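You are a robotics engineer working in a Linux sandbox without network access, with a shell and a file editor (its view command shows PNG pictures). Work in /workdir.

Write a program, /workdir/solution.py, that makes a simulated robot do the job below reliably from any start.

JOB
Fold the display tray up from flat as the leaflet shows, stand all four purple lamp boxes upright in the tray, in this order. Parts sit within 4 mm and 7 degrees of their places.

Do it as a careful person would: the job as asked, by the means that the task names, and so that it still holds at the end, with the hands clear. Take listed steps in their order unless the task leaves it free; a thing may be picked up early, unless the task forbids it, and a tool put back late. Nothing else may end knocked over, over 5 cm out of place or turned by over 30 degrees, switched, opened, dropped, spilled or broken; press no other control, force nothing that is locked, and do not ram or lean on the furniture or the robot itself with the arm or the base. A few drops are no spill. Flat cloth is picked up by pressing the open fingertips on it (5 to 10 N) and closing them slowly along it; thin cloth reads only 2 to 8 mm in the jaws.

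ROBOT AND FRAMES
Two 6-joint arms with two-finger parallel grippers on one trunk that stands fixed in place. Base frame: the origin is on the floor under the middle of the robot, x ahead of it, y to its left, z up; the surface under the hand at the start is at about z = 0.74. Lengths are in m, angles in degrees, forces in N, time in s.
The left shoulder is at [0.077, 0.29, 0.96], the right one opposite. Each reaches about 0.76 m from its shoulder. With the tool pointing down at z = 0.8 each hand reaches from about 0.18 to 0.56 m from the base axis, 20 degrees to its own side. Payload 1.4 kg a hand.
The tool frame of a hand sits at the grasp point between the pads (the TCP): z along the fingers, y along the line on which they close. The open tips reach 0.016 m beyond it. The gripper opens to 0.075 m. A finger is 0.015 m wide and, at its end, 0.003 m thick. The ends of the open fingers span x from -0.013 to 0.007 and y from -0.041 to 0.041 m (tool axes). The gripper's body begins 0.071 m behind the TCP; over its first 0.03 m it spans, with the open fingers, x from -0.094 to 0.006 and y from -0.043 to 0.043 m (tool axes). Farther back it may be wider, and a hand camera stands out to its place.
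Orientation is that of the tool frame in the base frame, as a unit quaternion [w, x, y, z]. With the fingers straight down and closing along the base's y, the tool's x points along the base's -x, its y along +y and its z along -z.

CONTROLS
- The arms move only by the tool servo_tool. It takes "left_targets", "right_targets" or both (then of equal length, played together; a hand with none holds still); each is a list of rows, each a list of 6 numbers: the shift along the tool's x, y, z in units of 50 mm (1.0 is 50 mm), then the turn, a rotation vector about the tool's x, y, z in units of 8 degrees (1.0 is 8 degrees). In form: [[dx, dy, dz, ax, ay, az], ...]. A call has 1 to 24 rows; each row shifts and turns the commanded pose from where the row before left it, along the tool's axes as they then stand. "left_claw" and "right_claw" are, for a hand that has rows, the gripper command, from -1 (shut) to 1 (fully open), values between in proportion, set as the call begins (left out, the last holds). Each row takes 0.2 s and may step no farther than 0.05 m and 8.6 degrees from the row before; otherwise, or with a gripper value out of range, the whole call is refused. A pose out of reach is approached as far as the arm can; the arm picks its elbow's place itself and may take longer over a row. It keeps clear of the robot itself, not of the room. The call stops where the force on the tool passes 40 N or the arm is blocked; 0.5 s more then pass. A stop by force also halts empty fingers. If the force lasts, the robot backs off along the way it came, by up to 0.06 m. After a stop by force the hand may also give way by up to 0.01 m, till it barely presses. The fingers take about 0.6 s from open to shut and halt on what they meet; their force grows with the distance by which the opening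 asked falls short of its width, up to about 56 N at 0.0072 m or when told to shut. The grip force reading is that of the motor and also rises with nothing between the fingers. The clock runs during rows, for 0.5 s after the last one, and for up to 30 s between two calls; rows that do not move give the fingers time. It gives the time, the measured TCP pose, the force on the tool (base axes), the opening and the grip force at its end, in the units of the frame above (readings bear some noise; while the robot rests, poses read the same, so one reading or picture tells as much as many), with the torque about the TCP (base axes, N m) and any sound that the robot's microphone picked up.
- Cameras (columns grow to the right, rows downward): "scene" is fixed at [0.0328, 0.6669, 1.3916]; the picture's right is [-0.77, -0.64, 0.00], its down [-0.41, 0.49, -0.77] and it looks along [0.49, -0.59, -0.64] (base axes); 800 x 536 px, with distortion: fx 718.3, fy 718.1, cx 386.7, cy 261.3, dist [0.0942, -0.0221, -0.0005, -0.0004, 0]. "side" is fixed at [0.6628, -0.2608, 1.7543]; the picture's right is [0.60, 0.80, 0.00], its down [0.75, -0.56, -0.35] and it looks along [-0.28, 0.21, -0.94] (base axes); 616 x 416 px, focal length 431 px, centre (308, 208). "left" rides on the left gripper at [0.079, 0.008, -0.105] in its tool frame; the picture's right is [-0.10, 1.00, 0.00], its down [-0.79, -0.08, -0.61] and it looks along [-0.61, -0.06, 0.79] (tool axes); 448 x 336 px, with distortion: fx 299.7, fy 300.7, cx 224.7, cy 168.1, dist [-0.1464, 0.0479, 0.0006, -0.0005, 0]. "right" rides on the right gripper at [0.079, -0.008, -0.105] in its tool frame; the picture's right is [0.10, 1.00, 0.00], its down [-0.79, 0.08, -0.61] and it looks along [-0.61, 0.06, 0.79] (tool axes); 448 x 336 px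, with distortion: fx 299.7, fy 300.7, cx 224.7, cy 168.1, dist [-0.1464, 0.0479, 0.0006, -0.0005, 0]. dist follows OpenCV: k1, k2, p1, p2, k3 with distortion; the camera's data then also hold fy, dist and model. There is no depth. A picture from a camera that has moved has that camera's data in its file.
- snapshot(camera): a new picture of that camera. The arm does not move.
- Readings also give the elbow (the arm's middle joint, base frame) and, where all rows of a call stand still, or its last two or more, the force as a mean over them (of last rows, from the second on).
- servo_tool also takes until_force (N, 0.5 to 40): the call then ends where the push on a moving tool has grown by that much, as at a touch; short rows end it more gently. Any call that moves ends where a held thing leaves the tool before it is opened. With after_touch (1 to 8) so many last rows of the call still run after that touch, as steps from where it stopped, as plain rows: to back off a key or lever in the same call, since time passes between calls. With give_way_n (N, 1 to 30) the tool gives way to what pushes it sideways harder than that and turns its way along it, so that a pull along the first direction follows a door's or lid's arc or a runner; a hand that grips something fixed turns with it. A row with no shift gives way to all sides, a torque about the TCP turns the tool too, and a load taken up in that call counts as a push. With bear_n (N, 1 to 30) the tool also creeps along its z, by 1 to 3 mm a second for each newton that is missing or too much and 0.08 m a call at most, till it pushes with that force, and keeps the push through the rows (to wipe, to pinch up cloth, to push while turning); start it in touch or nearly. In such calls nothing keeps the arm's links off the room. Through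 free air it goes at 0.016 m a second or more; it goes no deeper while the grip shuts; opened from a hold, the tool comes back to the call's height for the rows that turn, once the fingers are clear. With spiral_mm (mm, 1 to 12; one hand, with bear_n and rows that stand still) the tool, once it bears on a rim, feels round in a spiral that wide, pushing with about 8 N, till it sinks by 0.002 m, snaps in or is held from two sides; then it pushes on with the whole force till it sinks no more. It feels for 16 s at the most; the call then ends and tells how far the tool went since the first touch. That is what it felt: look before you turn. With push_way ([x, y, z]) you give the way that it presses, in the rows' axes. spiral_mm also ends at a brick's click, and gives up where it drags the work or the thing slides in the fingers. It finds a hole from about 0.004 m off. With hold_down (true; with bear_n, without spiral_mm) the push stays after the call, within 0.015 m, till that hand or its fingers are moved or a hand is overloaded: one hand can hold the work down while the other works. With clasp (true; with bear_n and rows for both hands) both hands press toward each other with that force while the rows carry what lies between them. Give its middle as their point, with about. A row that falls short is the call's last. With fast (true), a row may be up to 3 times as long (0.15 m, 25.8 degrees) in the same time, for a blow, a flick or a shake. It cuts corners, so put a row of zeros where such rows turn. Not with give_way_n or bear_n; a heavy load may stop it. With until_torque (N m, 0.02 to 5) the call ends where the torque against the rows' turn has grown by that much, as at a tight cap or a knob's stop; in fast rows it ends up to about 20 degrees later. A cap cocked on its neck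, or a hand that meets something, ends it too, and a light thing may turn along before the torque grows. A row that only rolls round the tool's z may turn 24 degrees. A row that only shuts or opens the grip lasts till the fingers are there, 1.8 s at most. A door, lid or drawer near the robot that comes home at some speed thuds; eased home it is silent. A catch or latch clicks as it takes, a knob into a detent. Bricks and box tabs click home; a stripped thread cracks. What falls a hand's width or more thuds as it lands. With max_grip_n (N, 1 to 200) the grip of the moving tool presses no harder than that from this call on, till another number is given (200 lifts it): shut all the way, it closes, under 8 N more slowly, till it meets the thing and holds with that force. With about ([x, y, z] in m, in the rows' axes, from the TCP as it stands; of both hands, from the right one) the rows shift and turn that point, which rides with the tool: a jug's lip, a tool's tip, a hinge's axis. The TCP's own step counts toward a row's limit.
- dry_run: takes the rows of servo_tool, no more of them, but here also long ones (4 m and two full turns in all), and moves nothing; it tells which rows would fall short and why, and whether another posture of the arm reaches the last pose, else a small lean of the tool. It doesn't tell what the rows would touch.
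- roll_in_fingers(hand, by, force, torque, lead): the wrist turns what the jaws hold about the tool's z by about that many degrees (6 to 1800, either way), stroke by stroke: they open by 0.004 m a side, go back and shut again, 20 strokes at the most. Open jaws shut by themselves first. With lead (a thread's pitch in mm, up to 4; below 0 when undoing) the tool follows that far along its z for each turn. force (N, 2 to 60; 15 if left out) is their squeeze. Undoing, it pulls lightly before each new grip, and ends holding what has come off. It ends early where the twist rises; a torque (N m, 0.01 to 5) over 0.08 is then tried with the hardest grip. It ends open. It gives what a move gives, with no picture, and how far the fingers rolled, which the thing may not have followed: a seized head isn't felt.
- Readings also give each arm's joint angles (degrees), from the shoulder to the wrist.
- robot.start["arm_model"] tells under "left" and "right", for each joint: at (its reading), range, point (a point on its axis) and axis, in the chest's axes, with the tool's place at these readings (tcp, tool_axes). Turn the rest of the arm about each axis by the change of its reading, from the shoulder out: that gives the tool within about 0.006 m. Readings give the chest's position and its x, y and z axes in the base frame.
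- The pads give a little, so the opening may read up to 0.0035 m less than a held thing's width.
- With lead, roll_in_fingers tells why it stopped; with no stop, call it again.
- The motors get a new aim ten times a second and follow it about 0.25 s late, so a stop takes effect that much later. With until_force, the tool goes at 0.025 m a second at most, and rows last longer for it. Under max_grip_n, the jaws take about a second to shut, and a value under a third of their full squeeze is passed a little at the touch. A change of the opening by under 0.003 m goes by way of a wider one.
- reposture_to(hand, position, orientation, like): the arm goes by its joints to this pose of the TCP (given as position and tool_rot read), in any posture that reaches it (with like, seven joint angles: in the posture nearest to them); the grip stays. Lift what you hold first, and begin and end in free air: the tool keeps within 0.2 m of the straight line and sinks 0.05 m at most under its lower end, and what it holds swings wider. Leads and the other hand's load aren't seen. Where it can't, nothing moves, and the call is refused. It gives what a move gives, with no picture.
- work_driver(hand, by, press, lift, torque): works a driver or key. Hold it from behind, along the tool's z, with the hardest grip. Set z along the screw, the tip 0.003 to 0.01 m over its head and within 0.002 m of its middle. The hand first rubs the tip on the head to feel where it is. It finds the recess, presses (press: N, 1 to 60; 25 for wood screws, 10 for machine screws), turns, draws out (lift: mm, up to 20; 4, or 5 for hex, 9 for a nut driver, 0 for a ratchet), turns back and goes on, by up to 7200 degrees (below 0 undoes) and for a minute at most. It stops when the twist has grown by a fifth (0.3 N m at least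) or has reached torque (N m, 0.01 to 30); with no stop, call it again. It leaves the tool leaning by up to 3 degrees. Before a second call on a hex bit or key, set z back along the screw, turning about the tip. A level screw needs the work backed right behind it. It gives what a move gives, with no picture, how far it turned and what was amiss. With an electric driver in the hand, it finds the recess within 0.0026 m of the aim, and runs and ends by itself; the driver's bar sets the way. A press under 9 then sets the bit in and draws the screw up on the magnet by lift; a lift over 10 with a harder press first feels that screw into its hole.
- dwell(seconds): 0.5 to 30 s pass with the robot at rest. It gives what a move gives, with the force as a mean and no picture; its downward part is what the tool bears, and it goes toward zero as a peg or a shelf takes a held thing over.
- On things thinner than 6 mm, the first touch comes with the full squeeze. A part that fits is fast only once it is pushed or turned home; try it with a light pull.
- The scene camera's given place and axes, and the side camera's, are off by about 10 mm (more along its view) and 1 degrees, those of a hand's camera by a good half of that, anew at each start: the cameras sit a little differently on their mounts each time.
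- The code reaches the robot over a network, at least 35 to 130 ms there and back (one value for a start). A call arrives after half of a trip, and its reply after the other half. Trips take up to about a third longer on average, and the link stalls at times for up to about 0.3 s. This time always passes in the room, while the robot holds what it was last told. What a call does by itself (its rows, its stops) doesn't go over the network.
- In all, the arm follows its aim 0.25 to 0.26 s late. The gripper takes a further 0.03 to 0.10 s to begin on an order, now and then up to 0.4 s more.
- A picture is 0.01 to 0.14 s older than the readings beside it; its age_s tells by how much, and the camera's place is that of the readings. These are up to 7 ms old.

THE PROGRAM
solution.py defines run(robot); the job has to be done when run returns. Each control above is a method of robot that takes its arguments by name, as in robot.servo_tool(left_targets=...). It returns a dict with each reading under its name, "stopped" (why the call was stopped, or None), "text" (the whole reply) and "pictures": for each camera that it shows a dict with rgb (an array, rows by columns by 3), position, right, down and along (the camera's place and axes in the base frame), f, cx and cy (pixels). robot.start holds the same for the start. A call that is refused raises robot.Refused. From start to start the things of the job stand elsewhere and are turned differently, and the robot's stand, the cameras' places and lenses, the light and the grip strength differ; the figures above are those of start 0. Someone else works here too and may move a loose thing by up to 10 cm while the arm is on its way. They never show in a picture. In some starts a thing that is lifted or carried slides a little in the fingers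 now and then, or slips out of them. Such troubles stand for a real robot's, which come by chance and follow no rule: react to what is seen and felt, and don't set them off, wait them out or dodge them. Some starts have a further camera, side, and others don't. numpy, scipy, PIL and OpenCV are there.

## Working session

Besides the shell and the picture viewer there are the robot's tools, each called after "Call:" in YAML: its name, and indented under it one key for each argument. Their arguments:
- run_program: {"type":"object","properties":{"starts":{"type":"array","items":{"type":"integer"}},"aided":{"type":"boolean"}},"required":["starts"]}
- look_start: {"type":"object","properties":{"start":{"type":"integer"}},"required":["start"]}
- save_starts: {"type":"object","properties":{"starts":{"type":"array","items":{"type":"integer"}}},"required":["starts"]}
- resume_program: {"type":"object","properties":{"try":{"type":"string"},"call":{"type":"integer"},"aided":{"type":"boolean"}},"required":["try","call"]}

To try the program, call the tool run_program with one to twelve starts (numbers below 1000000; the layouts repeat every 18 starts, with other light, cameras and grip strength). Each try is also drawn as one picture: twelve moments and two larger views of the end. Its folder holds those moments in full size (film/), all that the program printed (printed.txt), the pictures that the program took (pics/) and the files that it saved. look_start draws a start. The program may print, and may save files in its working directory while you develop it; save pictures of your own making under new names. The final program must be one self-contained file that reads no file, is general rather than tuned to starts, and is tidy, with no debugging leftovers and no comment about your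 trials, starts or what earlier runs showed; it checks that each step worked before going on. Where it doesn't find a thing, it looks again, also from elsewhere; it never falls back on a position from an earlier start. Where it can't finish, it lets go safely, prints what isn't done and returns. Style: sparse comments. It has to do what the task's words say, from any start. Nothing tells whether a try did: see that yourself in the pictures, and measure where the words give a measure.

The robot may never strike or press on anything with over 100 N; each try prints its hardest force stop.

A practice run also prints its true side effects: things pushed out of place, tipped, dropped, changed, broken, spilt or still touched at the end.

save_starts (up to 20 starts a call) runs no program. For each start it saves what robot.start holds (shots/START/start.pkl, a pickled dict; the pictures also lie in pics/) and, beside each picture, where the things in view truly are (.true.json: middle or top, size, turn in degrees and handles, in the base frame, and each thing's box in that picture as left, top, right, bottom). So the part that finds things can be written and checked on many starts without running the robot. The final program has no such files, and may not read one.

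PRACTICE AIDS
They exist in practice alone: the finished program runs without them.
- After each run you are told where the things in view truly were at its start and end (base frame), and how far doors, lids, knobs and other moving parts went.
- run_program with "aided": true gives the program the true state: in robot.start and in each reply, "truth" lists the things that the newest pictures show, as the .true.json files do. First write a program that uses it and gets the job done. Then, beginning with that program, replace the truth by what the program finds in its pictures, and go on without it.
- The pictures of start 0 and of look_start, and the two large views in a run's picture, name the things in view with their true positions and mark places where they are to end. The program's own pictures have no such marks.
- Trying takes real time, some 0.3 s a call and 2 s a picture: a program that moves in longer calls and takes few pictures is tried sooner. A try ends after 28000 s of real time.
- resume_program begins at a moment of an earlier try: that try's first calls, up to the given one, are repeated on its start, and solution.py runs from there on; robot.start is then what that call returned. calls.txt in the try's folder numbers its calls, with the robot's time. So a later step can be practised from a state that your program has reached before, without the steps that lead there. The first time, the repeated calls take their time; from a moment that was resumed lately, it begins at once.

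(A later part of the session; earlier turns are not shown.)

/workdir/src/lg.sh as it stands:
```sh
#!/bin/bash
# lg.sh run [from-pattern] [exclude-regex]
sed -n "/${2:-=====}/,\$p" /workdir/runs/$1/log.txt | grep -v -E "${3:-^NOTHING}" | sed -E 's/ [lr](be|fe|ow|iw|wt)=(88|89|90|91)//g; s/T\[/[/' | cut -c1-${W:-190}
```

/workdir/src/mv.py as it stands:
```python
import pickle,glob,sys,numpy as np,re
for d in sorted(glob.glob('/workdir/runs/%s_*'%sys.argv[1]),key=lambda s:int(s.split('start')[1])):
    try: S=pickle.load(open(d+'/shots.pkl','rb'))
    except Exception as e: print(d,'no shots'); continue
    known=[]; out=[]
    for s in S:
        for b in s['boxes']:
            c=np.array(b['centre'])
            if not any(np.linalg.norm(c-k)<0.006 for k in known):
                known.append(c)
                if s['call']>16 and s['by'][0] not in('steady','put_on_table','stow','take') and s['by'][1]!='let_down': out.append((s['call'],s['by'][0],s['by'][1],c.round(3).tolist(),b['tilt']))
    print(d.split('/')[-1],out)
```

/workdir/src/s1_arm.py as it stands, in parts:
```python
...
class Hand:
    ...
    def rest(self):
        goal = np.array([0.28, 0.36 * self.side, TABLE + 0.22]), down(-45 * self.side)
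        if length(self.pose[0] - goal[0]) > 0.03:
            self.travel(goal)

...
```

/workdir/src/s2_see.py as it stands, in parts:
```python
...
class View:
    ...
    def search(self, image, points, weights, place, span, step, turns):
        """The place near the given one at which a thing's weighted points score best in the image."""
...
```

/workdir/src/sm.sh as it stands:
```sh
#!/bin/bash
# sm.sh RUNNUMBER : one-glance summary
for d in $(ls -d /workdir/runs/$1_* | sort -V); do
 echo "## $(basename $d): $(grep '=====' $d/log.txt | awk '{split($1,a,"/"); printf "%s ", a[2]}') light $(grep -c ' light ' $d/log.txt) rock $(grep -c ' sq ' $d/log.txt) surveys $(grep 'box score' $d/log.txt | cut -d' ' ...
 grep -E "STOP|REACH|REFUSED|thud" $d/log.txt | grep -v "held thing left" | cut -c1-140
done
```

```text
truly, parts that move: display tray right front ear turns from 90 (shut) to 0 (open) degrees: 0 at the start, -14.5 to 152.8 on the way, 89.4 at the end; display tray right inner wall turns from 90 (shut) to 0 (open) degrees: -0 at the start, -0 to 112.2 on the way, 89.3 at the end; display tray right wall top turns from 90 (shut) to 0 (open) degrees: -0 at the start, -0 to 98.8 on the way, 89.9 at the end; display tray right outer wall turns from 90 (shut) to 0 (open) degrees: 0 at the start, 0 to 90.5 on the way, 89.5 at the end; display tray right back ear turns from 90 (shut) to 0 (open) degrees: 0 at the start, 0 to 144.2 on the way, 89.4 at the end; display tray front wall turns from 90 (shut) to 0 (open) degrees: -0 at the start, -0 to 143.5 on the way, 91.4 at the end; display tray back wall turns from 90 (shut) to 0 (open) degrees: -0 at the start, -0 to 133.1 on the way, 91.4 at the end; display tray left inner wall turns from 90 (shut) to 0 (open)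 degrees: -0 at the start, -0 to 112.9 on the way, 88.5 at the end

start 29: the program ran to its end; ended at 843 s after 486 calls; force stops 0; side effects: none; picture: runs/058_start29/film.png
truly, at the start (base frame, m): display tray middle [0.45, 0.052, 0.741], turned -109.0 degrees; purple lamp box middle [0.465, 0.368, 0.788], turned -140.0 degrees; purple lamp box middle [0.633, 0.226, 0.788], turned -148.0 degrees; purple lamp box middle [0.264, -0.213, 0.788], turned -7.0 degrees; purple lamp box middle [0.319, -0.366, 0.788], turned 17.0 degrees; display tray right front ear middle [0.336, -0.059, 0.741], turned to 0.0 degrees (shut 90.0, open 0.0); display tray right wall top middle [0.39, -0.12, 0.741], turned to -0.0 degrees (shut 90.0, open 0.0); display tray right inner wall middle [0.381, -0.147, 0.741], turned to -0.0 degrees (shut 90.0, open 0.0); display tray right outer wall middle [0.4, -0.092, 0.741], turned to 0.0 degrees (shut 90.0, open 0.0); display tray front wall middle [0.381, 0.076, 0.741], turned to -0.0 degrees (shut 90.0, open 0.0); display tray right back ear middle [0.471, -0.106, 0.741], turned to 0.0 degrees (shut 90.0, open 0.0); display tray left front ear middle [0.429, 0.21, 0.741], turned to 0.0 degrees (shut 90.0, open 0.0); display tray left outer wall middle [0.5, 0.196, 0.741], turned to 0.0 degrees (shut 90.0, open 0.0); display tray back wall middle [0.519, 0.028, 0.741], turned to -0.0 degrees (shut 90.0, open 0.0); display tray left wall top middle [0.51, 0.224, 0.741], turned to -0.0 degrees (shut 90.0, open 0.0); display tray left inner wall middle [0.519, 0.252, 0.741], turned to -0.0 degrees (shut 90.0, open 0.0)
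truly, at the end (base frame, m): display tray middle [0.383, -0.018, 0.741], turned -90.0 degrees; purple lamp box middle [0.384, 0.01, 0.791], turned -179.0 degrees; purple lamp box middle [0.385, 0.069, 0.791], turned 90.0 degrees; purple lamp box middle [0.385, -0.107, 0.791], turned 91.0 degrees; purple lamp box middle [0.382, -0.053, 0.791], turned 91.0 degrees; display tray right wall top middle [0.384, -0.141, 0.794], turned to 91.1 degrees (shut 90.0, open 0.0); display tray left wall top middle [0.382, 0.105, 0.794], turned to 90.8 degrees (shut 90.0, open 0.0); display tray right front ear middle [0.358, -0.141, 0.766], turned to 89.4 degrees (shut 90.0, open 0.0); display tray left front ear middle [0.356, 0.105, 0.766], turned to 89.4 degrees (shut 90.0, open 0.0); display tray right outer wall middle [0.384, -0.144, 0.768], turned to 89.5 degrees (shut 90.0, open 0.0); display tray left outer wall middle [0.382, 0.108, 0.768], turned to 89.5 degrees (shut 90.0, open 0.0); display tray right inner wall middle [0.384, -0.137, 0.769], turned to 88.1 degrees (shut 90.0, open 0.0); display tray left inner wall middle [0.382, 0.101, 0.769], turned to 88.4 degrees (shut 90.0, open 0.0); display tray left back ear middle [0.408, 0.105, 0.766], turned to 89.4 degrees (shut 90.0, open 0.0); display tray right back ear middle [0.41, -0.14, 0.766], turned to 89.4 degrees (shut 90.0, open 0.0); display tray front wall middle [0.337, -0.018, 0.768], turned to 91.4 degrees (shut 90.0, open 0.0)
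truly, parts that move: display tray right front ear turns from 90 (shut) to 0 (open) degrees: 0 at the start, -13.4 to 150 on the way, 89.4 at the end; display tray right wall top turns from 90 (shut) to 0 (open) degrees: -0 at the start, -0.4 to 98.4 on the way, 91.1 at the end; display tray right inner wall turns from 90 (shut) to 0 (open) degrees: -0 at the start, -0 to 112 on the way, 88.1 at the end; display tray right outer wall turns from 90 (shut) to 0 (open) degrees: 0 at the start, 0 to 90.5 on the way, 89.5 at the end; display tray front wall turns from 90 (shut) to 0 (open) degrees: -0 at the start, -0 to 142.9 on the way, 91.4 at the end; display tray right back ear turns from 90 (shut) to 0 (open) degrees: 0 at the start, 0 to 139.6 on the way, 89.4 at the end; display tray left front ear turns from 90 (shut) to 0 (open) degrees: 0 at the start, -13.4 to 138.5 on the way, 89.4 at the end; display tray left outer wall turns from 90 (shut) to 0 (open) degrees: 0 at the start, 0 to 90.5 on the way, 89.5 at the end

start 30: the program ran to its end; ended at 912 s after 533 calls; force stops 0; side effects: none; picture: runs/058_start30/film.png
truly, at the start (base frame, m): display tray middle [0.434, -0.17, 0.741], turned -110.0 degrees; purple lamp box middle [0.433, 0.214, 0.788], turned 74.0 degrees; purple lamp box middle [0.613, 0.187, 0.788], turned -77.0 degrees; purple lamp box middle [0.265, -0.244, 0.788], turned -109.0 degrees; purple lamp box middle [0.598, -0.22, 0.788], turned 24.0 degrees; display tray front wall middle [0.365, -0.145, 0.741], turned to -0.0 degrees (shut 90.0, open 0.0); display tray right front ear middle [0.317, -0.279, 0.741], turned to 0.0 degrees (shut 90.0, open 0.0); display tray right outer wall middle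 [0.381, -0.313, 0.741], turned to 0.0 degrees (shut 90.0, open 0.0); display tray back wall middle [0.502, -0.196, 0.741], turned to -0.0 degrees (shut 90.0, open 0.0); display tray right wall top middle [0.37, -0.341, 0.741], turned to -0.0 degrees (shut 90.0, open 0.0); display tray left front ear middle [0.416, -0.012, 0.741], turned to 0.0 degrees (shut 90.0, open 0.0); display tray right back ear middle [0.451, -0.329, 0.741], turned to 0.0 degrees (shut 90.0, open 0.0); display tray right inner wall middle [0.36, -0.369, 0.741], turned to -0.0 degrees (shut 90.0, open 0.0); display tray left outer wall middle [0.487, -0.027, 0.741], turned to 0.0 degrees (shut 90.0, open 0.0); display tray left wall top middle [0.497, 0.001, 0.741], turned to -0.0 degrees (shut 90.0, open 0.0); display tray left back ear middle [0.55, -0.062, 0.741], turned to 0.0 degrees (shut 90.0, open 0.0)
truly, at the end (base frame, m): display tray middle [0.357, 0.008, 0.741], turned -86.0 degrees; purple lamp box middle [0.554, 0.277, 0.788], turned 87.0 degrees; purple lamp box middle [0.613, 0.187, 0.788], turned -77.0 degrees; purple lamp box middle [0.261, -0.5, 0.788], turned -134.0 degrees; purple lamp box middle [0.496, -0.494, 0.788], turned -24.0 degrees; display tray left inner wall middle [0.344, 0.212, 0.762], turned to -0.2 degrees (shut 90.0, open 0.0); display tray left wall top middle [0.346, 0.189, 0.744], turned to 37.1 degrees (shut 90.0, open 0.0); display tray left front ear middle [0.321, 0.136, 0.766], turned to 66.8 degrees (shut 90.0, open 0.0); display tray right wall top middle [0.365, -0.115, 0.795], turned to 85.4 degrees (shut 90.0, open 0.0); display tray left outer wall middle [0.347, 0.16, 0.742], turned to 0.4 degrees (shut 90.0, open 0.0); display tray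 left back ear middle [0.382, 0.148, 0.766], turned to 39.0 degrees (shut 90.0, open 0.0); display tray right front ear middle [0.339, -0.116, 0.766], turned to 89.4 degrees (shut 90.0, open 0.0); display tray right outer wall middle [0.365, -0.118, 0.768], turned to 89.5 degrees (shut 90.0, open 0.0); display tray right inner wall middle [0.365, -0.111, 0.769], turned to 93.8 degrees (shut 90.0, open 0.0); display tray right back ear middle [0.391, -0.113, 0.766], turned to 89.4 degrees (shut 90.0, open 0.0); display tray front wall middle [0.311, 0.005, 0.768], turned to 91.2 degrees (shut 90.0, open 0.0)
truly, parts that move: display tray front wall turns from 90 (shut) to 0 (open) degrees: -0 at the start, -0 to 144.1 on the way, 91.2 at the end; display tray right front ear turns from 90 (shut) to 0 (open) degrees: 0 at the start, -17.1 to 147.4 on the way, 89.4 at the end; display tray right outer wall turns from 90 (shut) to 0 (open) degrees: 0 at the start, 0 to 90.5 on the way, 89.5 at the end; display tray back wall turns from 90 (shut) to 0 (open) degrees: -0 at the start, -0 to 134.4 on the way, 91.4 at the end; display tray right wall top turns from 90 (shut) to 0 (open) degrees: -0 at the start, -0.1 to 99.3 on the way, 85.4 at the end; display tray left front ear turns from 90 (shut) to 0 (open) degrees: 0 at the start, -17.1 to 139.2 on the way, 66.8 at the end; display tray right back ear turns from 90 (shut) to 0 (open) degrees: 0 at the start, -0.2 to 138 on the way, 89.4 at the end; display tray right inner wall turns from 90 (shut) to 0 (open) degrees: -0 at the start, -0.1 to 111.7 on the way, 93.8 at the end
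Stopped while locking the end walls: a tab won't click home. Not done: locking the end walls, squaring the walls, standing the boxes in the tray.

start 31: the program ran to its end; ended at 789 s after 433 calls; force stops 0; side effects: none; picture: runs/058_start31/film.png
truly, at the start (base frame, m): display tray middle [0.457, -0.028, 0.741], turned -87.0 degrees; purple lamp box middle [0.603, 0.226, 0.788], turned 28.0 degrees; purple lamp box middle [0.534, 0.383, 0.788], turned -4.0 degrees; purple lamp box middle [0.338, -0.356, 0.788], turned 146.0 degrees; purple lamp box middle [0.614, -0.165, 0.788], turned -142.0 degrees; display tray right front ear middle [0.392, -0.174, 0.741], turned to 0.0 degrees (shut 90.0, open 0.0); display tray front wall middle [0.383, -0.032, 0.741], turned to -0.0 degrees (shut 90.0, open 0.0); display tray right outer wall middle [0.464, -0.181, 0.741], turned to 0.0 degrees (shut 90.0, open 0.0); display tray right wall top middle [0.465, -0.21, 0.741], turned to -0.0 degrees (shut 90.0, open 0.0); display tray right inner wall middle [0.467, -0.239, 0.741], turned to -0.0 degrees (shut 90.0, open 0.0); display tray right back ear middle [0.535, -0.167, 0.741], turned to 0.0 degrees (shut 90.0, open 0.0); display tray back wall middle [0.53, -0.025, 0.741], turned to -0.0 degrees (shut 90.0, open 0.0); display tray left front ear middle [0.378, 0.11, 0.741], turned to 0.0 degrees (shut 90.0, open 0.0); display tray left outer wall middle [0.449, 0.124, 0.741], turned to 0.0 degrees (shut 90.0, open 0.0); display tray left wall top middle [0.448, 0.154, 0.741], turned to -0.0 degrees (shut 90.0, open 0.0); display tray left back ear middle [0.521, 0.117, 0.741], turned to 0.0 degrees (shut 90.0, open 0.0)
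truly, at the end (base frame, m): display tray middle [0.389, -0.016, 0.741], turned -86.0 degrees; purple lamp box middle [0.381, 0.073, 0.791], turned -86.0 degrees; purple lamp box middle [0.386, 0.016, 0.791], turned 4.0 degrees; purple lamp box middle [0.39, -0.047, 0.791], turned -176.0 degrees; purple lamp box middle [0.394, -0.105, 0.791], turned -175.0 degrees; display tray right wall top middle [0.398, -0.138, 0.794], turned to 91.4 degrees (shut 90.0, open 0.0); display tray right front ear middle [0.372, -0.14, 0.766], turned to 89.4 degrees (shut 90.0, open 0.0); display tray left wall top middle [0.379, 0.107, 0.794], turned to 90.6 degrees (shut 90.0, open 0.0); display tray right outer wall middle [0.398, -0.141, 0.768], turned to 89.5 degrees (shut 90.0, open 0.0); display tray right inner wall middle [0.398, -0.134, 0.769], turned to 87.9 degrees (shut 90.0, open 0.0); display tray left front ear middle [0.354, 0.105, 0.766], turned to 89.4 degrees (shut 90.0, open 0.0); display tray left outer wall middle [0.379, 0.11, 0.768], turned to 89.5 degrees (shut 90.0, open 0.0); display tray left inner wall middle [0.38, 0.103, 0.769], turned to 88.6 degrees (shut 90.0, open 0.0); display tray right back ear middle [0.424, -0.136, 0.766], turned to 89.4 degrees (shut 90.0, open 0.0); display tray left back ear middle [0.405, 0.109, 0.766], turned to 89.4 degrees (shut 90.0, open 0.0); display tray front wall middle [0.343, -0.019, 0.768], turned to 91.4 degrees (shut 90.0, open 0.0)
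truly, parts that move: display tray right front ear turns from 90 (shut) to 0 (open) degrees: 0 at the start, -14.3 to 143.9 on the way, 89.4 at the end; display tray front wall turns from 90 (shut) to 0 (open) degrees: -0 at the start, -0 to 143.4 on the way, 91.4 at the end; display tray right outer wall turns from 90 (shut) to 0 (open) degrees: 0 at the start, 0 to 90.5 on the way, 89.5 at the end; display tray right wall top turns from 90 (shut) to 0 (open) degrees: -0 at the start, -0 to 98.4 on the way, 91.4 at the end; display tray right inner wall turns from 90 (shut) to 0 (open) degrees: -0 at the start, -0 to 109 on the way, 87.9 at the end; display tray right back ear turns from 90 (shut) to 0 (open) degrees: 0 at the start, -0.2 to 136.6 on the way, 89.4 at the end; display tray back wall turns from 90 (shut) to 0 (open) degrees: -0 at the start, -0 to 134.3 on the way, 91.4 at the end; display tray left front ear turns from 90 (shut) to 0 (open) degrees: 0 at the start, -14.3 to 137.3 on the way, 89.4 at the end

start 32: the program ran to its end; ended at 869 s after 488 calls; force stops 0; side effects: none; picture: runs/058_start32/film.png
truly, at the start (base frame, m): display tray middle [0.448, 0.009, 0.741], turned -82.0 degrees; purple lamp box middle [0.368, 0.335, 0.788], turned -58.0 degrees; purple lamp box middle [0.492, 0.457, 0.788], turned -49.0 degrees; purple lamp box middle [0.254, -0.219, 0.788], turned -87.0 degrees; purple lamp box middle [0.563, -0.341, 0.788], turned 0.0 degrees; display tray right front ear middle [0.398, -0.142, 0.741], turned to 0.0 degrees (shut 90.0, open 0.0); display tray front wall middle [0.376, -0.002, 0.741], turned to -0.0 degrees (shut 90.0, open 0.0); display tray left front ear middle [0.357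, 0.14, 0.741], turned to 0.0 degrees (shut 90.0, open 0.0); display tray right outer wall middle [0.47, -0.142, 0.741], turned to 0.0 degrees (shut 90.0, open 0.0); display tray right wall top middle [0.474, -0.172, 0.741], turned to -0.0 degrees (shut 90.0, open 0.0); display tray left wall top middle [0.422, 0.189, 0.741], turned to -0.0 degrees (shut 90.0, open 0.0); display tray left inner wall middle [0.418, 0.218, 0.741], turned to -0.0 degrees (shut 90.0, open 0.0); display tray left outer wall middle [0.426, 0.16, 0.741], turned to 0.0 degrees (shut 90.0, open 0.0); display tray right inner wall middle [0.478, -0.2, 0.741], turned to -0.0 degrees (shut 90.0, open 0.0); display tray right back ear middle [0.539, -0.122, 0.741], turned to 0.0 degrees (shut 90.0, open 0.0); display tray back wall middle [0.52, 0.019, 0.741], turned to -0.0 degrees (shut 90.0, open 0.0)
truly, at the end (base frame, m): display tray middle [0.373, -0.012, 0.741], turned -88.0 degrees; purple lamp box middle [0.369, 0.077, 0.791], turned -89.0 degrees; purple lamp box middle [0.373, 0.019, 0.791], turned -88.0 degrees; purple lamp box middle [0.374, -0.047, 0.791], turned 2.0 degrees; purple lamp box middle [0.376, -0.101, 0.791], turned 92.0 degrees; display tray right wall top middle [0.377, -0.134, 0.794], turned to 90.9 degrees (shut 90.0, open 0.0); display tray right front ear middle [0.351, -0.135, 0.766], turned to 89.4 degrees (shut 90.0, open 0.0); display tray right outer wall middle [0.378, -0.138, 0.768], turned to 89.5 degrees (shut 90.0, open 0.0); display tray left wall top middle [0.368, 0.111, 0.795], turned to 90.2 degrees (shut 90.0, open 0.0); display tray right inner wall middle [0.377, -0.131, 0.769], turned to 88.3 degrees (shut 90.0, open 0.0); display tray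 right back ear middle [0.403, -0.133, 0.766], turned to 89.4 degrees (shut 90.0, open 0.0); display tray left front ear middle [0.342, 0.11, 0.766], turned to 89.4 degrees (shut 90.0, open 0.0); display tray left outer wall middle [0.368, 0.114, 0.768], turned to 89.5 degrees (shut 90.0, open 0.0); display tray left inner wall middle [0.368, 0.107, 0.769], turned to 89.0 degrees (shut 90.0, open 0.0); display tray left back ear middle [0.394, 0.112, 0.766], turned to 89.4 degrees (shut 90.0, open 0.0); display tray front wall middle [0.327, -0.014, 0.768], turned to 91.4 degrees (shut 90.0, open 0.0)
truly, parts that move: display tray right front ear turns from 90 (shut) to 0 (open) degrees: 0 at the start, -12.6 to 152.4 on the way, 89.4 at the end; display tray front wall turns from 90 (shut) to 0 (open) degrees: -0 at the start, -0 to 142.5 on the way, 91.4 at the end; display tray left front ear turns from 90 (shut) to 0 (open) degrees: 0 at the start, -12.6 to 144.4 on the way, 89.4 at the end; display tray right outer wall turns from 90 (shut) to 0 (open) degrees: 0 at the start, 0 to 90.5 on the way, 89.5 at the end; display tray right wall top turns from 90 (shut) to 0 (open) degrees: -0 at the start, -0 to 98.1 on the way, 90.9 at the end; display tray left wall top turns from 90 (shut) to 0 (open) degrees: -0 at the start, -0 to 97.8 on the way, 90.2 at the end; display tray left inner wall turns from 90 (shut) to 0 (open) degrees: -0 at the start, -0.1 to 111.6 on the way, 89 at the end; display tray left outer wall turns from 90 (shut) to 0 (open) degrees: 0 at the start, 0 to 90.5 on the way, 89.5 at the end

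start 34: the program ran to its end; ended at 848 s after 468 calls; force stops 0; side effects: none; picture: runs/058_start34/film.png
truly, at the start (base frame, m): display tray middle [0.356, 0.003, 0.741], turned -100.0 degrees; purple lamp box middle [0.556, 0.165, 0.788], turned 80.0 degrees; purple lamp box middle [0.503, 0.361, 0.788], turned -171.0 degrees; purple lamp box middle [0.546, -0.193, 0.788], turned -86.0 degrees; purple lamp box middle [0.536, -0.336, 0.788], turned -127.0 degrees; display tray left outer wall middle [0.382, 0.153, 0.741], turned to 0.0 degrees (shut 90.0, open 0.0); display tray left wall top middle [0.387, 0.183, 0.741], turned to -0.0 degrees (shut 90.0, open 0.0); display tray left front ear middle [0.309, 0.155, 0.741], turned to 0.0 degrees (shut 90.0, open 0.0); display tray left inner wall middle [0.392, 0.211, 0.741], turned to -0.0 degrees (shut 90.0, open 0.0); display tray left back ear middle [0.45, 0.131, 0.741], turned to 0.0 degrees (shut 90.0, open 0.0); display tray front wall middle [0.284, 0.015, 0.741], turned to -0.0 degrees (shut 90.0, open 0.0); display tray back wall middle [0.428, -0.01, 0.741], turned to -0.0 degrees (shut 90.0, open 0.0); display tray right inner wall middle [0.32, -0.206, 0.741], turned to -0.0 degrees (shut 90.0, open 0.0); display tray right front ear middle [0.262, -0.126, 0.741], turned to 0.0 degrees (shut 90.0, open 0.0); display tray right wall top middle [0.325, -0.177, 0.741], turned to -0.0 degrees (shut 90.0, open 0.0); display tray right outer wall middle [0.33, -0.148, 0.741], turned to 0.0 degrees (shut 90.0, open 0.0)
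truly, at the end (base frame, m): display tray middle [0.38, -0.018, 0.741], turned -91.0 degrees; purple lamp box middle [0.382, 0.071, 0.791], turned 0.0 degrees; purple lamp box middle [0.378, 0.017, 0.791], turned 90.0 degrees; purple lamp box middle [0.38, -0.046, 0.791], turned -1.0 degrees; purple lamp box middle [0.378, -0.107, 0.791], turned -91.0 degrees; display tray right wall top middle [0.378, -0.141, 0.795], turned to 90.5 degrees (shut 90.0, open 0.0); display tray right front ear middle [0.353, -0.14, 0.766], turned to 89.4 degrees (shut 90.0, open 0.0); display tray right outer wall middle [0.378, -0.144, 0.768], turned to 89.5 degrees (shut 90.0, open 0.0); display tray left wall top middle [0.381, 0.105, 0.795], turned to 89.9 degrees (shut 90.0, open 0.0); display tray right inner wall middle [0.379, -0.137, 0.769], turned to 88.8 degrees (shut 90.0, open 0.0); display tray left front ear middle [0.355, 0.105, 0.766], turned to 89.4 degrees (shut 90.0, open 0.0); display tray right back ear middle [0.404, -0.141, 0.766], turned to 89.4 degrees (shut 90.0, open 0.0); display tray left outer wall middle [0.381, 0.108, 0.768], turned to 89.5 degrees (shut 90.0, open 0.0); display tray left inner wall middle [0.381, 0.101, 0.769], turned to 89.3 degrees (shut 90.0, open 0.0); display tray left back ear middle [0.407, 0.105, 0.766], turned to 89.4 degrees (shut 90.0, open 0.0); display tray front wall middle [0.334, -0.017, 0.768], turned to 91.4 degrees (shut 90.0, open 0.0)
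truly, parts that move: display tray left outer wall turns from 90 (shut) to 0 (open) degrees: 0 at the start, 0 to 90.5 on the way, 89.5 at the end; display tray left wall top turns from 90 (shut) to 0 (open) degrees: -0 at the start, -0 to 97.9 on the way, 89.9 at the end; display tray left front ear turns from 90 (shut) to 0 (open) degrees: 0 at the start, -14.6 to 147.9 on the way, 89.4 at the end; display tray left inner wall turns from 90 (shut) to 0 (open) degrees: -0 at the start, -0.1 to 112.1 on the way, 89.3 at the end; display tray left back ear turns from 90 (shut) to 0 (open) degrees: 0 at the start, -0.5 to 145.8 on the way, 89.4 at the end; display tray front wall turns from 90 (shut) to 0 (open) degrees: -0 at the start, -0 to 143.5 on the way, 91.4 at the end; display tray back wall turns from 90 (shut) to 0 (open) degrees: -0 at the start, -0 to 133 on the way, 91.4 at the end; display tray right inner wall turns from 90 (shut) to 0 (open) degrees: -0 at the start, -0 to 111 on the way, 88.8 at the end

start 35: the program ran to its end; ended at 814 s after 457 calls; force stops 1, the hardest at 40 N; side effects: none; picture: runs/058_start35/film.png
truly, at the start (base frame, m): display tray middle [0.376, -0.001, 0.741], turned -93.0 degrees; purple lamp box middle [0.528, 0.413, 0.788], turned 162.0 degrees; purple lamp box middle [0.399, 0.424, 0.788], turned 149.0 degrees; purple lamp box middle [0.563, -0.213, 0.788], turned -125.0 degrees; purple lamp box middle [0.601, -0.044, 0.788], turned 166.0 degrees; display tray right inner wall middle [0.365, -0.212, 0.741], turned to -0.0 degrees (shut 90.0, open 0.0); display tray right wall top middle [0.366, -0.183, 0.741], turned to -0.0 degrees (shut 90.0, open 0.0); display tray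 right outer wall middle [0.368, -0.153, 0.741], turned to 0.0 degrees (shut 90.0, open 0.0); display tray right back ear middle [0.44, -0.147, 0.741], turned to 0.0 degrees (shut 90.0, open 0.0); display tray right front ear middle [0.297, -0.139, 0.741], turned to 0.0 degrees (shut 90.0, open 0.0); display tray left inner wall middle [0.388, 0.21, 0.741], turned to -0.0 degrees (shut 90.0, open 0.0); display tray left wall top middle [0.386, 0.181, 0.741], turned to -0.0 degrees (shut 90.0, open 0.0)
truly, at the end (base frame, m): display tray middle [0.372, -0.001, 0.741], turned -86.0 degrees; purple lamp box middle [0.367, 0.087, 0.791], turned 93.0 degrees; purple lamp box middle [0.37, 0.03, 0.791], turned 93.0 degrees; purple lamp box middle [0.375, -0.036, 0.791], turned 3.0 degrees; purple lamp box middle [0.375, -0.091, 0.791], turned -177.0 degrees; display tray right wall top middle [0.379, -0.124, 0.795], turned to 90.5 degrees (shut 90.0, open 0.0); display tray left wall top middle [0.364, 0.121, 0.794], turned to 90.5 degrees (shut 90.0, open 0.0); display tray right front ear middle [0.353, -0.125, 0.766], turned to 89.4 degrees (shut 90.0, open 0.0); display tray right outer wall middle [0.379, -0.127, 0.768], turned to 89.5 degrees (shut 90.0, open 0.0); display tray left front ear middle [0.338, 0.12, 0.766], turned to 89.4 degrees (shut 90.0, open 0.0); display tray left outer wall middle [0.364, 0.125, 0.768], turned to 89.5 degrees (shut 90.0, open 0.0); display tray right inner wall middle [0.379, -0.12, 0.769], turned to 88.7 degrees (shut 90.0, open 0.0); display tray left inner wall middle [0.365, 0.118, 0.769], turned to 88.7 degrees (shut 90.0, open 0.0); display tray left back ear middle [0.39, 0.123, 0.766], turned to 89.4 degrees (shut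 90.0, open 0.0); display tray right back ear middle [0.405, -0.122, 0.766], turned to 89.4 degrees (shut 90.0, open 0.0); display tray front wall middle [0.326, -0.004, 0.768], turned to 91.4 degrees (shut 90.0, open 0.0)
truly, parts that move: display tray right inner wall turns from 90 (shut) to 0 (open) degrees: -0 at the start, -0.1 to 111.3 on the way, 88.7 at the end; display tray right wall top turns from 90 (shut) to 0 (open) degrees: -0 at the start, -0 to 98.6 on the way, 90.5 at the end; display tray right outer wall turns from 90 (shut) to 0 (open) degrees: 0 at the start, 0 to 90.5 on the way, 89.5 at the end; display tray right back ear turns from 90 (shut) to 0 (open) degrees: 0 at the start, 0 to 138.4 on the way, 89.4 at the end; display tray right front ear turns from 90 (shut) to 0 (open) degrees: 0 at the start, -14.2 to 148 on the way, 89.4 at the end; display tray left inner wall turns from 90 (shut) to 0 (open) degrees: -0 at the start, -0.1 to 112.4 on the way, 88.7 at the end; display tray left wall top turns from 90 (shut) to 0 (open) degrees: -0 at the start, -0 to 98.6 on the way, 90.5 at the end; display tray left front ear turns from 90 (shut) to 0 (open) degrees: 0 at the start, -14.2 to 141.9 on the way, 89.4 at the end
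```

```bash
cd /workdir/src; ./sm.sh 058 | cut -c1-130; python3 mv.py 058 | grep -v '\[\]'; W=175 ./lg.sh 058_start30 "===== locking" "light|drag | r \[" | sed -E 's/ riw=9.//; s/ rwt=8.//' | sed -n 8,42p
```

```text
## 058_start21: 0 18 152 284 392 569 682 727 879  light 3 rock 4 surveys 2 takes 8 | 
## 058_start22: 0 18 81 239 349 525 645 691 847  light 6 rock 5 surveys 1 takes 6 | 
92/154   STOP stopped in row 1 (left hand): the force on the tool passed its limit at 40 N (the readings are from after the stop);
## 058_start23: 0 18 128 242 390 565 676 722 878  light 2 rock 5 surveys 2 takes 7 | 
## 058_start25: 0 19 101 213 300 522 648 694 902  light 6 rock 2 surveys 2 takes 8 | 
## 058_start27: 0 18 158 267 380 560 678 725 944  light 2 rock 3 surveys 2 takes 9 | 
## 058_start28: 0 18 125 214 299 474 581 626 793  light 2 rock 2 surveys 1 takes 8 | 
## 058_start29: 0 17 114 243 350 524 635 680 836  light 3 rock 4 surveys 1 takes 8 | 
## 058_start30: 0 17 98 232 338 512 905  light 25 rock 4 surveys 1 takes 3 | Stopped while locking the end walls: a tab won't clic
## 058_start31: 0 19 96 192 281 460 571 618 782  light 2 rock 2 surveys 1 takes 7 | 
## 058_start32: 0 18 129 248 357 536 655 702 862  light 3 rock 4 surveys 2 takes 7 | 
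## 058_start34: 0 20 103 220 332 513 634 681 841  light 3 rock 4 surveys 1 takes 7 | 
## 058_start35: 0 19 80 204 292 471 582 628 807  light 3 rock 2 surveys 1 takes 7 | 
77/127   STOP stopped in row 1 (left hand): the force on the tool passed its limit at 40 N (the readings are from after the stop);
058_start21 [(22, 'sight', 'pick', [0.407, -0.466, 0.788], 0)]
058_start23 [(50, 'sight', 'pick', [0.558, 0.161, 0.788], 0)]
058_start25 [(388, 'sight', 'pick', [0.676, 0.292, 0.788], 0)]
058_start32 [(51, 'sight', 'pick', [0.274, -0.272, 0.788], 0)]
058_start35 [(93, 'glimpse', 'look', [0.61, -0.041, 0.788], 0)]
293/566 choices [(189, 90, 85, 95)]
293/566 fit r sur 2 hits 132 sh 1.00 fw=87 lfe=86 rfe=85 bw=91 lbe=84 rbe=85 [0.361 -0.004 3.2] | bw=91 fw=86 lbe=71 lfe=83 riw=94 rwt=86 [0.348, 0.003, 4, 0]
295/567 fit r sur 0 hits 132 sh 1.00 fw=87 lfe=86 rfe=85 bw=91 lbe=84 rbe=85 [0.361 -0.004 3.2] | bw=91 fw=86 lbe=71 lfe=83 riw=94 rwt=86 [0.348, 0.003, 4, 0]
300/575 fit l sur 0 hits 128 sh 0.97 fw=87 lfe=86 rfe=85 bw=90 lbe=84 rbe=85 [0.361 -0.005 3.4] | bw=91 fw=86 lbe=71 lfe=83 riw=94 rwt=86 [0.347, 0.003, 4, 1]
305/586 lift l [ -5.9 209.5  41.6] F [-2 -1  2] w 0.0 | bw=90 fw=86 lbe=72 lfe=83 liw=12 low=13 lwt=33 [0.35, 0.006, 4, 0]
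306/588 raise l [ -4.6 159.5  82. ] F [2 0 1] w 0.0 | bw=90 fw=86 lbe=71 lfe=83 lwt=33 [0.35, 0.006, 4, 0]
308/590 roll l [ -0.6 125.   91.9] F [ 2 -3 -1] w 49.4 | bw=90 fw=86 lbe=71 lfe=83 lwt=33 [0.35, 0.006, 4, 0]
309/591 roll l [ -3.3 108.5  78. ] F [ 1 -1  0] w 49.4 | bw=90 fw=86 lbe=71 lfe=83 lwt=33 [0.35, 0.006, 4, 0]
310/592 roll l [ -4.8 105.1  59.1] F [ 3 -1 -1] w 49.4 | bw=90 fw=86 lbe=71 lfe=83 lwt=33 [0.35, 0.006, 4, 0]
311/593 roll l [ -6.7 114.8  39.5] F [-2  1  1] w 49.4 | bw=90 fw=86 lbe=71 lfe=83 lwt=33 [0.35, 0.006, 4, 0]
312/594 tuck l [ -6.6 114.7  23.6] F [-1  1  0] w 33.4 | bw=90 fw=86 lbe=71 lfe=85 lwt=33 [0.35, 0.006, 4, 0]
313/596 tuck l [ -6.8 122.3  16.9] F [-1  1 -1] w 21.7 | bw=90 fw=86 lbe=62 lfe=83 lwt=33 [0.35, 0.006, 4, 0]
315/599 clamp l [ -7.5 123.4  20.9] F [-1  1  1] w 4.9 | bw=90 fw=86 lbe=62 lfe=93 lwt=33 [0.35, 0.006, 4, 0]
347/640 off l [ -4.6 120.6  96.6] F [-4  1  1] w 40.3 | bw=90 fw=91 lbe=56 lfe=83 lwt=33 [0.35, 0.006, 4, 0]
349/644 choices [(182, 90, 85, 95), (156, 51, 40, 70), (196, 30, 25, 10), (225, 10, 5, 5)]
349/644 fit l sur 10 hits 91 sh 0.75 fw=87 lfe=86 rfe=85 bw=90 lbe=84 rbe=85 low=3 lwt=5 liw=5 [0.367 -0.004 4.6] | bw=90 fw=91 lbe=56 lfe=83 lwt=33 riw=94 rwt=8
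356/656 choices [(157, 90, 85, 95), (147, 51, 40, 70), (178, 30, 25, 10), (204, 10, 5, 5)]
356/656 fit l sur 5 hits 126 sh 0.77 fw=87 lfe=86 rfe=85 bw=93 lbe=84 rbe=85 low=7 lwt=5 liw=5 [0.367 -0.004 4.1] | bw=91 fw=91 lbe=56 lfe=83 lwt=33 riw=94 rwt=8
359/662 fit r sur 10 hits 97 sh 0.78 fw=87 lfe=86 rfe=85 bw=94 lbe=84 rbe=85 low=8 lwt=5 liw=5 [0.365 -0.001 3.4] | bw=91 fw=91 lbe=56 lfe=83 lwt=33 riw=94 rwt=8
364/669 fit l sur 2 hits 101 sh 0.76 fw=87 lfe=86 rfe=85 bw=92 lbe=84 rbe=85 low=7 lwt=6 liw=6 [0.373 -0.004 3.3] | bw=91 fw=91 lbe=56 lfe=83 lwt=33 riw=94 rwt=8
369/680 lift l [ -5.1 208.5  42.4] F [ 0 -1  1] w 0.0 | bw=90 fw=91 lbe=56 lfe=83 liw=5 low=6 lwt=54 [0.352, 0.005, 4, 0]
370/682 raise l [ -4.1 158.6  83.6] F [ 4 -2  1] w 0.0 | bw=90 fw=91 lbe=56 lfe=83 lwt=34 [0.352, 0.005, 4, 0]
372/684 roll l [ -1.4 123.4  92.1] F [-3  1  1] w 49.8 | bw=90 fw=91 lbe=56 lfe=83 lwt=34 [0.352, 0.005, 4, 0]
373/686 roll l [ -3.5 108.6  78.7] F [ 2 -2  0] w 49.8 | bw=90 fw=91 lbe=56 lfe=83 lwt=34 [0.352, 0.005, 4, 0]
374/687 roll l [ -4.5 104.4  60.4] F [ 1 -2  0] w 49.8 | bw=90 fw=91 lbe=56 lfe=83 lwt=34 [0.352, 0.005, 4, 0]
375/688 roll l [ -7.7 113.   40.4] F [-4  2  0] w 49.8 | bw=90 fw=91 lbe=56 lfe=83 lwt=34 [0.352, 0.005, 4, 0]
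376/689 tuck l [ -6.9 114.3  37.4] F [ 0 -1 -9] w 33.4 | bw=90 fw=92 lbe=56 lfe=84 lwt=34 [0.352, 0.005, 4, 0]
377/690 tuck l [ -6.  117.4  36.7] F [ -3   2 -13] w 21.7 | bw=90 fw=92 lbe=56 lwt=34 [0.352, 0.005, 4, 0]
379/692 clamp l [ -5.9 117.8  36.8] F [-2  1 -6] w 5.3 | bw=90 fw=92 lbe=56 lfe=100 lwt=34 [0.352, 0.005, 4, 0]
405/724 off l [ -5.9 119.4  97.6] F [-3  2  1] w 39.9 | bw=90 fw=91 lbe=39 lfe=67 lwt=34 [0.352, 0.006, 4, 0]
407/728 choices [(207, 90, 85, 95), (187, 51, 40, 70), (230, 30, 25, 10), (249, 10, 5, 5)]
407/728 fit l sur 2 hits 109 sh 0.84 fw=87 lfe=86 rfe=85 bw=92 lbe=85 rbe=85 low=6 lwt=5 liw=5 [0.372 -0.003 3.5] | bw=90 fw=91 lbe=39 lfe=67 lwt=34 riw=94 rwt=8
414/740 choices [(158, 90, 85, 95), (151, 51, 40, 70), (180, 30, 25, 10), (222, 10, 5, 5)]
414/740 fit l sur 5 hits 142 sh 0.86 fw=87 lfe=86 rfe=85 bw=93 lbe=85 rbe=85 low=8 lwt=6 liw=6 [0.370 -0.004 2.9] | bw=91 fw=91 lbe=39 lfe=67 lwt=34 riw=94 rwt=8
417/745 fit r sur 7 hits 105 sh 0.85 fw=87 lfe=86 rfe=85 bw=94 lbe=85 rbe=85 low=8 lwt=5 liw=5 [0.369 -0.001 3.0] | bw=91 fw=91 lbe=39 lfe=67 lwt=34 riw=94 rwt=8
```

```bash
cd /workdir/src; grep -E "^30[0-6]/" /workdir/runs/058_start30/log.txt | cut -c1-170; echo; grep -hE " (tilt|lift) [lr]" /workdir/runs/05[68]*/log.txt | python3 -c "
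import sys,re
rows=[]
for l in sys.stdin:
    if ' tilt ' in l[:20]:
        p=re.search(r'\[([^\]]*)\]',l).group(1).split(); t=re.search(r', (\d+)\]\$',l.strip()).group(1); hand=l.split()[2]
        a=re.findall(r'[lr](?:ow|wt|iw)=-?\d+',l); a=[x for x in a if int(x[4:])<60]
    else:
        b=[x for x in re.findall(r'[lr](?:ow|wt|iw)=-?\d+',l) if int(x[4:])<60]
        print(hand,'z',p[2],'tilt',t,' '.join(a),'|',' '.join(b))
" | sort -k3 -n | awk 'NR<=12 || NR%6==0'
```

```text
300/575 fit l sur 0 hits 128 sh 0.97 fw=87 lfe=86 rfe=85 bw=90 lbe=84 rbe=85 row=89 rwt=85 riw=95 [0.361 -0.005 3.4] | bw=91 fw=86 lbe=71 lfe=83 rbe=89 rfe=89 riw=94 row=
303/583 tilt r [48.5 37.5 27.8] F [-5  4  2] w 2.3 | bw=91 fw=86 lbe=71 lfe=83 rbe=89 rfe=89 riw=94 row=90 rwt=86 T[0.348, 0.007, 4, 8]
305/586 lift l [ -5.9 209.5  41.6] F [-2 -1  2] w 0.0 | bw=90 fw=86 lbe=72 lfe=83 liw=12 low=13 lwt=33 rbe=89 rfe=89 riw=94 row=89 rwt=86 T[0.35, 0.006, 4, 0]
306/588 raise l [ -4.6 159.5  82. ] F [2 0 1] w 0.0 | bw=90 fw=86 lbe=71 lfe=83 lwt=33 rbe=89 rfe=89 riw=94 row=89 rwt=86 T[0.35, 0.006, 4, 0]

l z 25.2 tilt 7 low=5 | riw=9 row=24 rwt=10
r z 25.3 tilt 7 lwt=34 | liw=6 low=4
r z 27. tilt 8  | liw=8 low=29 lwt=9
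r z 27. tilt 8  | liw=9 low=26 lwt=10
r z 27.2 tilt 8  | liw=9 low=26 lwt=10
r z 27.5 tilt 7 lwt=36 | liw=6 low=4
l z 27.6 tilt 7 row=6 | liw=8 low=25 lwt=9
r z 27.8 tilt 7  | liw=9 low=25 lwt=10
r z 27.8 tilt 8  | liw=12 low=13 lwt=33
r z 27.9 tilt 7  | liw=9 low=25 lwt=10
r z 28.3 tilt 8  | liw=13 low=22 lwt=14
r z 28.4 tilt 7 lwt=33 | liw=5 low=6 lwt=54
r z 30. tilt 7  | riw=10 row=24 rwt=11
l z 30.9 tilt 7 low=5 | riw=8 row=25 rwt=9
l z 32.2 tilt 8 low=6 | riw=9 row=24 rwt=10
l z 33.3 tilt 7 low=5 | riw=9 row=25 rwt=10
```

```bash
cd /workdir/runs/058_start30; ls film pics | head -30 | tr '\n' ' '; sed -n 300,306p calls.txt | cut -c1-200
```

```text
film: 00_0s.png 01_46s.png 02_69s.png 03_116s.png 04_172s.png 05_225s.png 06_312s.png 07_393s.png 08_538s.png 09_740s.png 10_822s.png 11_912s.png  pics: 000_left.json 000_left.png 000_right.json 000_right.png 000_scene.json 000_scene.png 000_side.json 000_side.png 004_left.json 004_left.png 005_right.json 005_right.png 008_left.json 008_left.png 009_right.json 300 574.9 s snapshot
301 578.5 s servo_tool
302 579.6 s servo_tool
303 582.7 s servo_tool
304 583.6 s servo_tool
305 585.8 s servo_tool
306 587.6 s servo_tool
```

```bash
cd /workdir/src; grep -E "ear held l" -A4 /workdir/runs/058_start30/log.txt | head -6 | cut -c1-160; grep -E "lbe=" /workdir/runs/058_start30/log.txt | sed -E 's/^([0-9]+)\/[0-9]+ ([a-z]+).*\|.*lbe=(-?[0-9]+).*/\1 \2 \3/' | awk '$3!=p{printf "%s; ",$0; p=$3}' | cut -c1-400; echo; python3 - <<'E'
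import re,glob
for d in sorted(glob.glob('/workdir/runs/05[268]*')):
    L=open(d+'/log.txt').read().split('\n'); held=[]; rest=''
    for i,l in enumerate(L):
        if 'ear held' in l:
            m=[(int(v),k) for k,v in re.findall(r'([lr][bf]e)=(-?\d+)',l.split('|')[1])]; held.append(max(m)[::-1]+(re.search(r'\[([^\]]*)\]',l).group(1).split(),))
        if '===== locking' in l: rest=dict(re.findall(r'([lr][bf]e)=(-?\d+)',l))
    if rest: print(d[-11:],' '.join('%s %d>%s'%(k,v,rest.get(k)) for k,v,p in held),'| first at',held[0][2])
E
```

```text
199/372 ear held l [ 31.3 114.5  26.1] F [ 1 -1  1] w 0.0 | bw=90 fw=85 lbe=120 lfe=-6 rfe=-6 T[0.356, 0.0, 3, 0]
202/376 choices [(266, 0), (292, 85)]
202/376 fit l sur 0 hits 122 sh 0.83 fw=86 bw=90 lbe=85 [0.367 0.001 2.3] | bw=90 fw=85 lbe=71 lfe=-6 rfe=-6 T[0.356, 0.0, 3, 0]
206/383 released r [ 46.1  63.9 109.8] F [-3  2  1] w 44.8 | bw=80 fw=85 lbe=71 lfe=-6 rfe=-6 T[0.354, 0.001, 3, 0]
208/385 fit r sur 2 hits 131 sh 0.92 fw=86 bw=78 lbe=85 [0.366 -0.001 2.2] | bw=80 fw=85 lbe=71 lfe=-6 rfe=-6 T[0.354, 0.001, 3, 0]
--
199 ear 120; 202 fit 71; 258/512 ===== locking the end walls | bw=80 fw=86 lbe=71 lfe=83 rbe=82 rfe=88 T[0.35, 0.003, 3, 0] [-0.1  0.9 -1.6 -1.6  0.1 -2.4  0.1  0.3 -0.2] [-0.4  0.1 -0.9 -1.2 -1.4 -0.8  0.3 -0.   0. ]; 260 fit 71; 305 lift 72; 306 raise 71; 313 tuck 62; 318 drag 58; 319 drag 43; 322 light 57; 323 drag 53; 326 light 57; 327 drag 53; 330 light 57; 332 drag 35; 335 light 56; 388 drag

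052_start10 lbe 142>84 lfe 143>85 rbe 146>87 rfe 138>82 | first at ['31.9', '110.2', '26.3']
052_start15 lbe 137>80 lfe 143>85 rbe 137>81 rfe 146>87 | first at ['33.5', '108.7', '27.1']
052_start16 lbe 138>82 lfe 138>82 rbe 145>86 rfe 137>82 | first at ['30.4', '112.2', '27.']
/052_start8 lbe 144>86 lfe 142>84 rbe 145>86 rfe 140>83 | first at ['32.1', '108.8', '25.8']
056_start15 lbe 143>85 lfe 140>84 rbe 136>81 rfe 140>83 | first at ['33.4', '109.', '27.4']
056_start18 lbe 145>86 lfe 142>84 rbe 151>89 rfe 158>94 | first at ['33.', '109.7', '26.4']
056_start19 lbe 132>78 lfe 139>83 rbe 138>82 rfe 151>90 | first at ['31.2', '111.4', '27.6']
056_start26 lbe 138>82 lfe 152>91 rbe 144>86 rfe 139>83 | first at ['30.7', '110.9', '27.1']
056_start38 rfe 135>80 rbe 142>85 lfe 149>89 lbe 147>88 | first at ['30.8', '109.6', '27.5']
058_start21 lbe 144>86 lfe 152>91 rbe 137>81 rfe 137>82 | first at ['30.5', '110.2', '26.8']
058_start22 lbe 132>79 lfe 141>84 rbe 146>87 rfe 148>88 | first at ['29.6', '111.4', '26.8']
058_start23 rfe 145>86 rbe 147>88 lfe 142>84 lbe 144>86 | first at ['32.3', '109.', '29.1']
058_start25 lbe 150>89 lfe 147>88 rbe 137>82 rfe 154>96 rfe 160>96 | first at ['31.5', '109.7', '25.8']
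058_start27 rfe 142>85 rbe 136>81 lfe 139>83 lbe 136>81 | first at ['31.9', '111.1', '26.4']
058_start28 lbe 142>84 lfe 141>84 rbe 144>86 rfe 153>91 | first at ['32.1', '109.9', '27.2']
058_start29 lbe 147>87 lfe 138>82 rbe 140>83 rfe 150>89 | first at ['31.3', '109.2', '28.7']
058_start30 lbe 120>71 lfe 139>83 rbe 138>82 rfe 147>88 | first at ['31.3', '114.5', '26.1']
058_start31 lbe 144>84 lfe 137>82 rbe 137>81 rfe 144>86 | first at ['32.7', '111.2', '26.4']
058_start32 lbe 140>83 lfe 144>86 rbe 140>83 rfe 152>91 | first at ['30.8', '110.', '28.1']
058_start34 lbe 146>87 lfe 148>88 rbe 139>83 rfe 141>84 | first at ['33.2', '110.3', '25.7']
058_start35 lbe 138>82 lfe 142>84 rbe 138>82 rfe 148>88 | first at ['31.', '110.2', '26.5']
```

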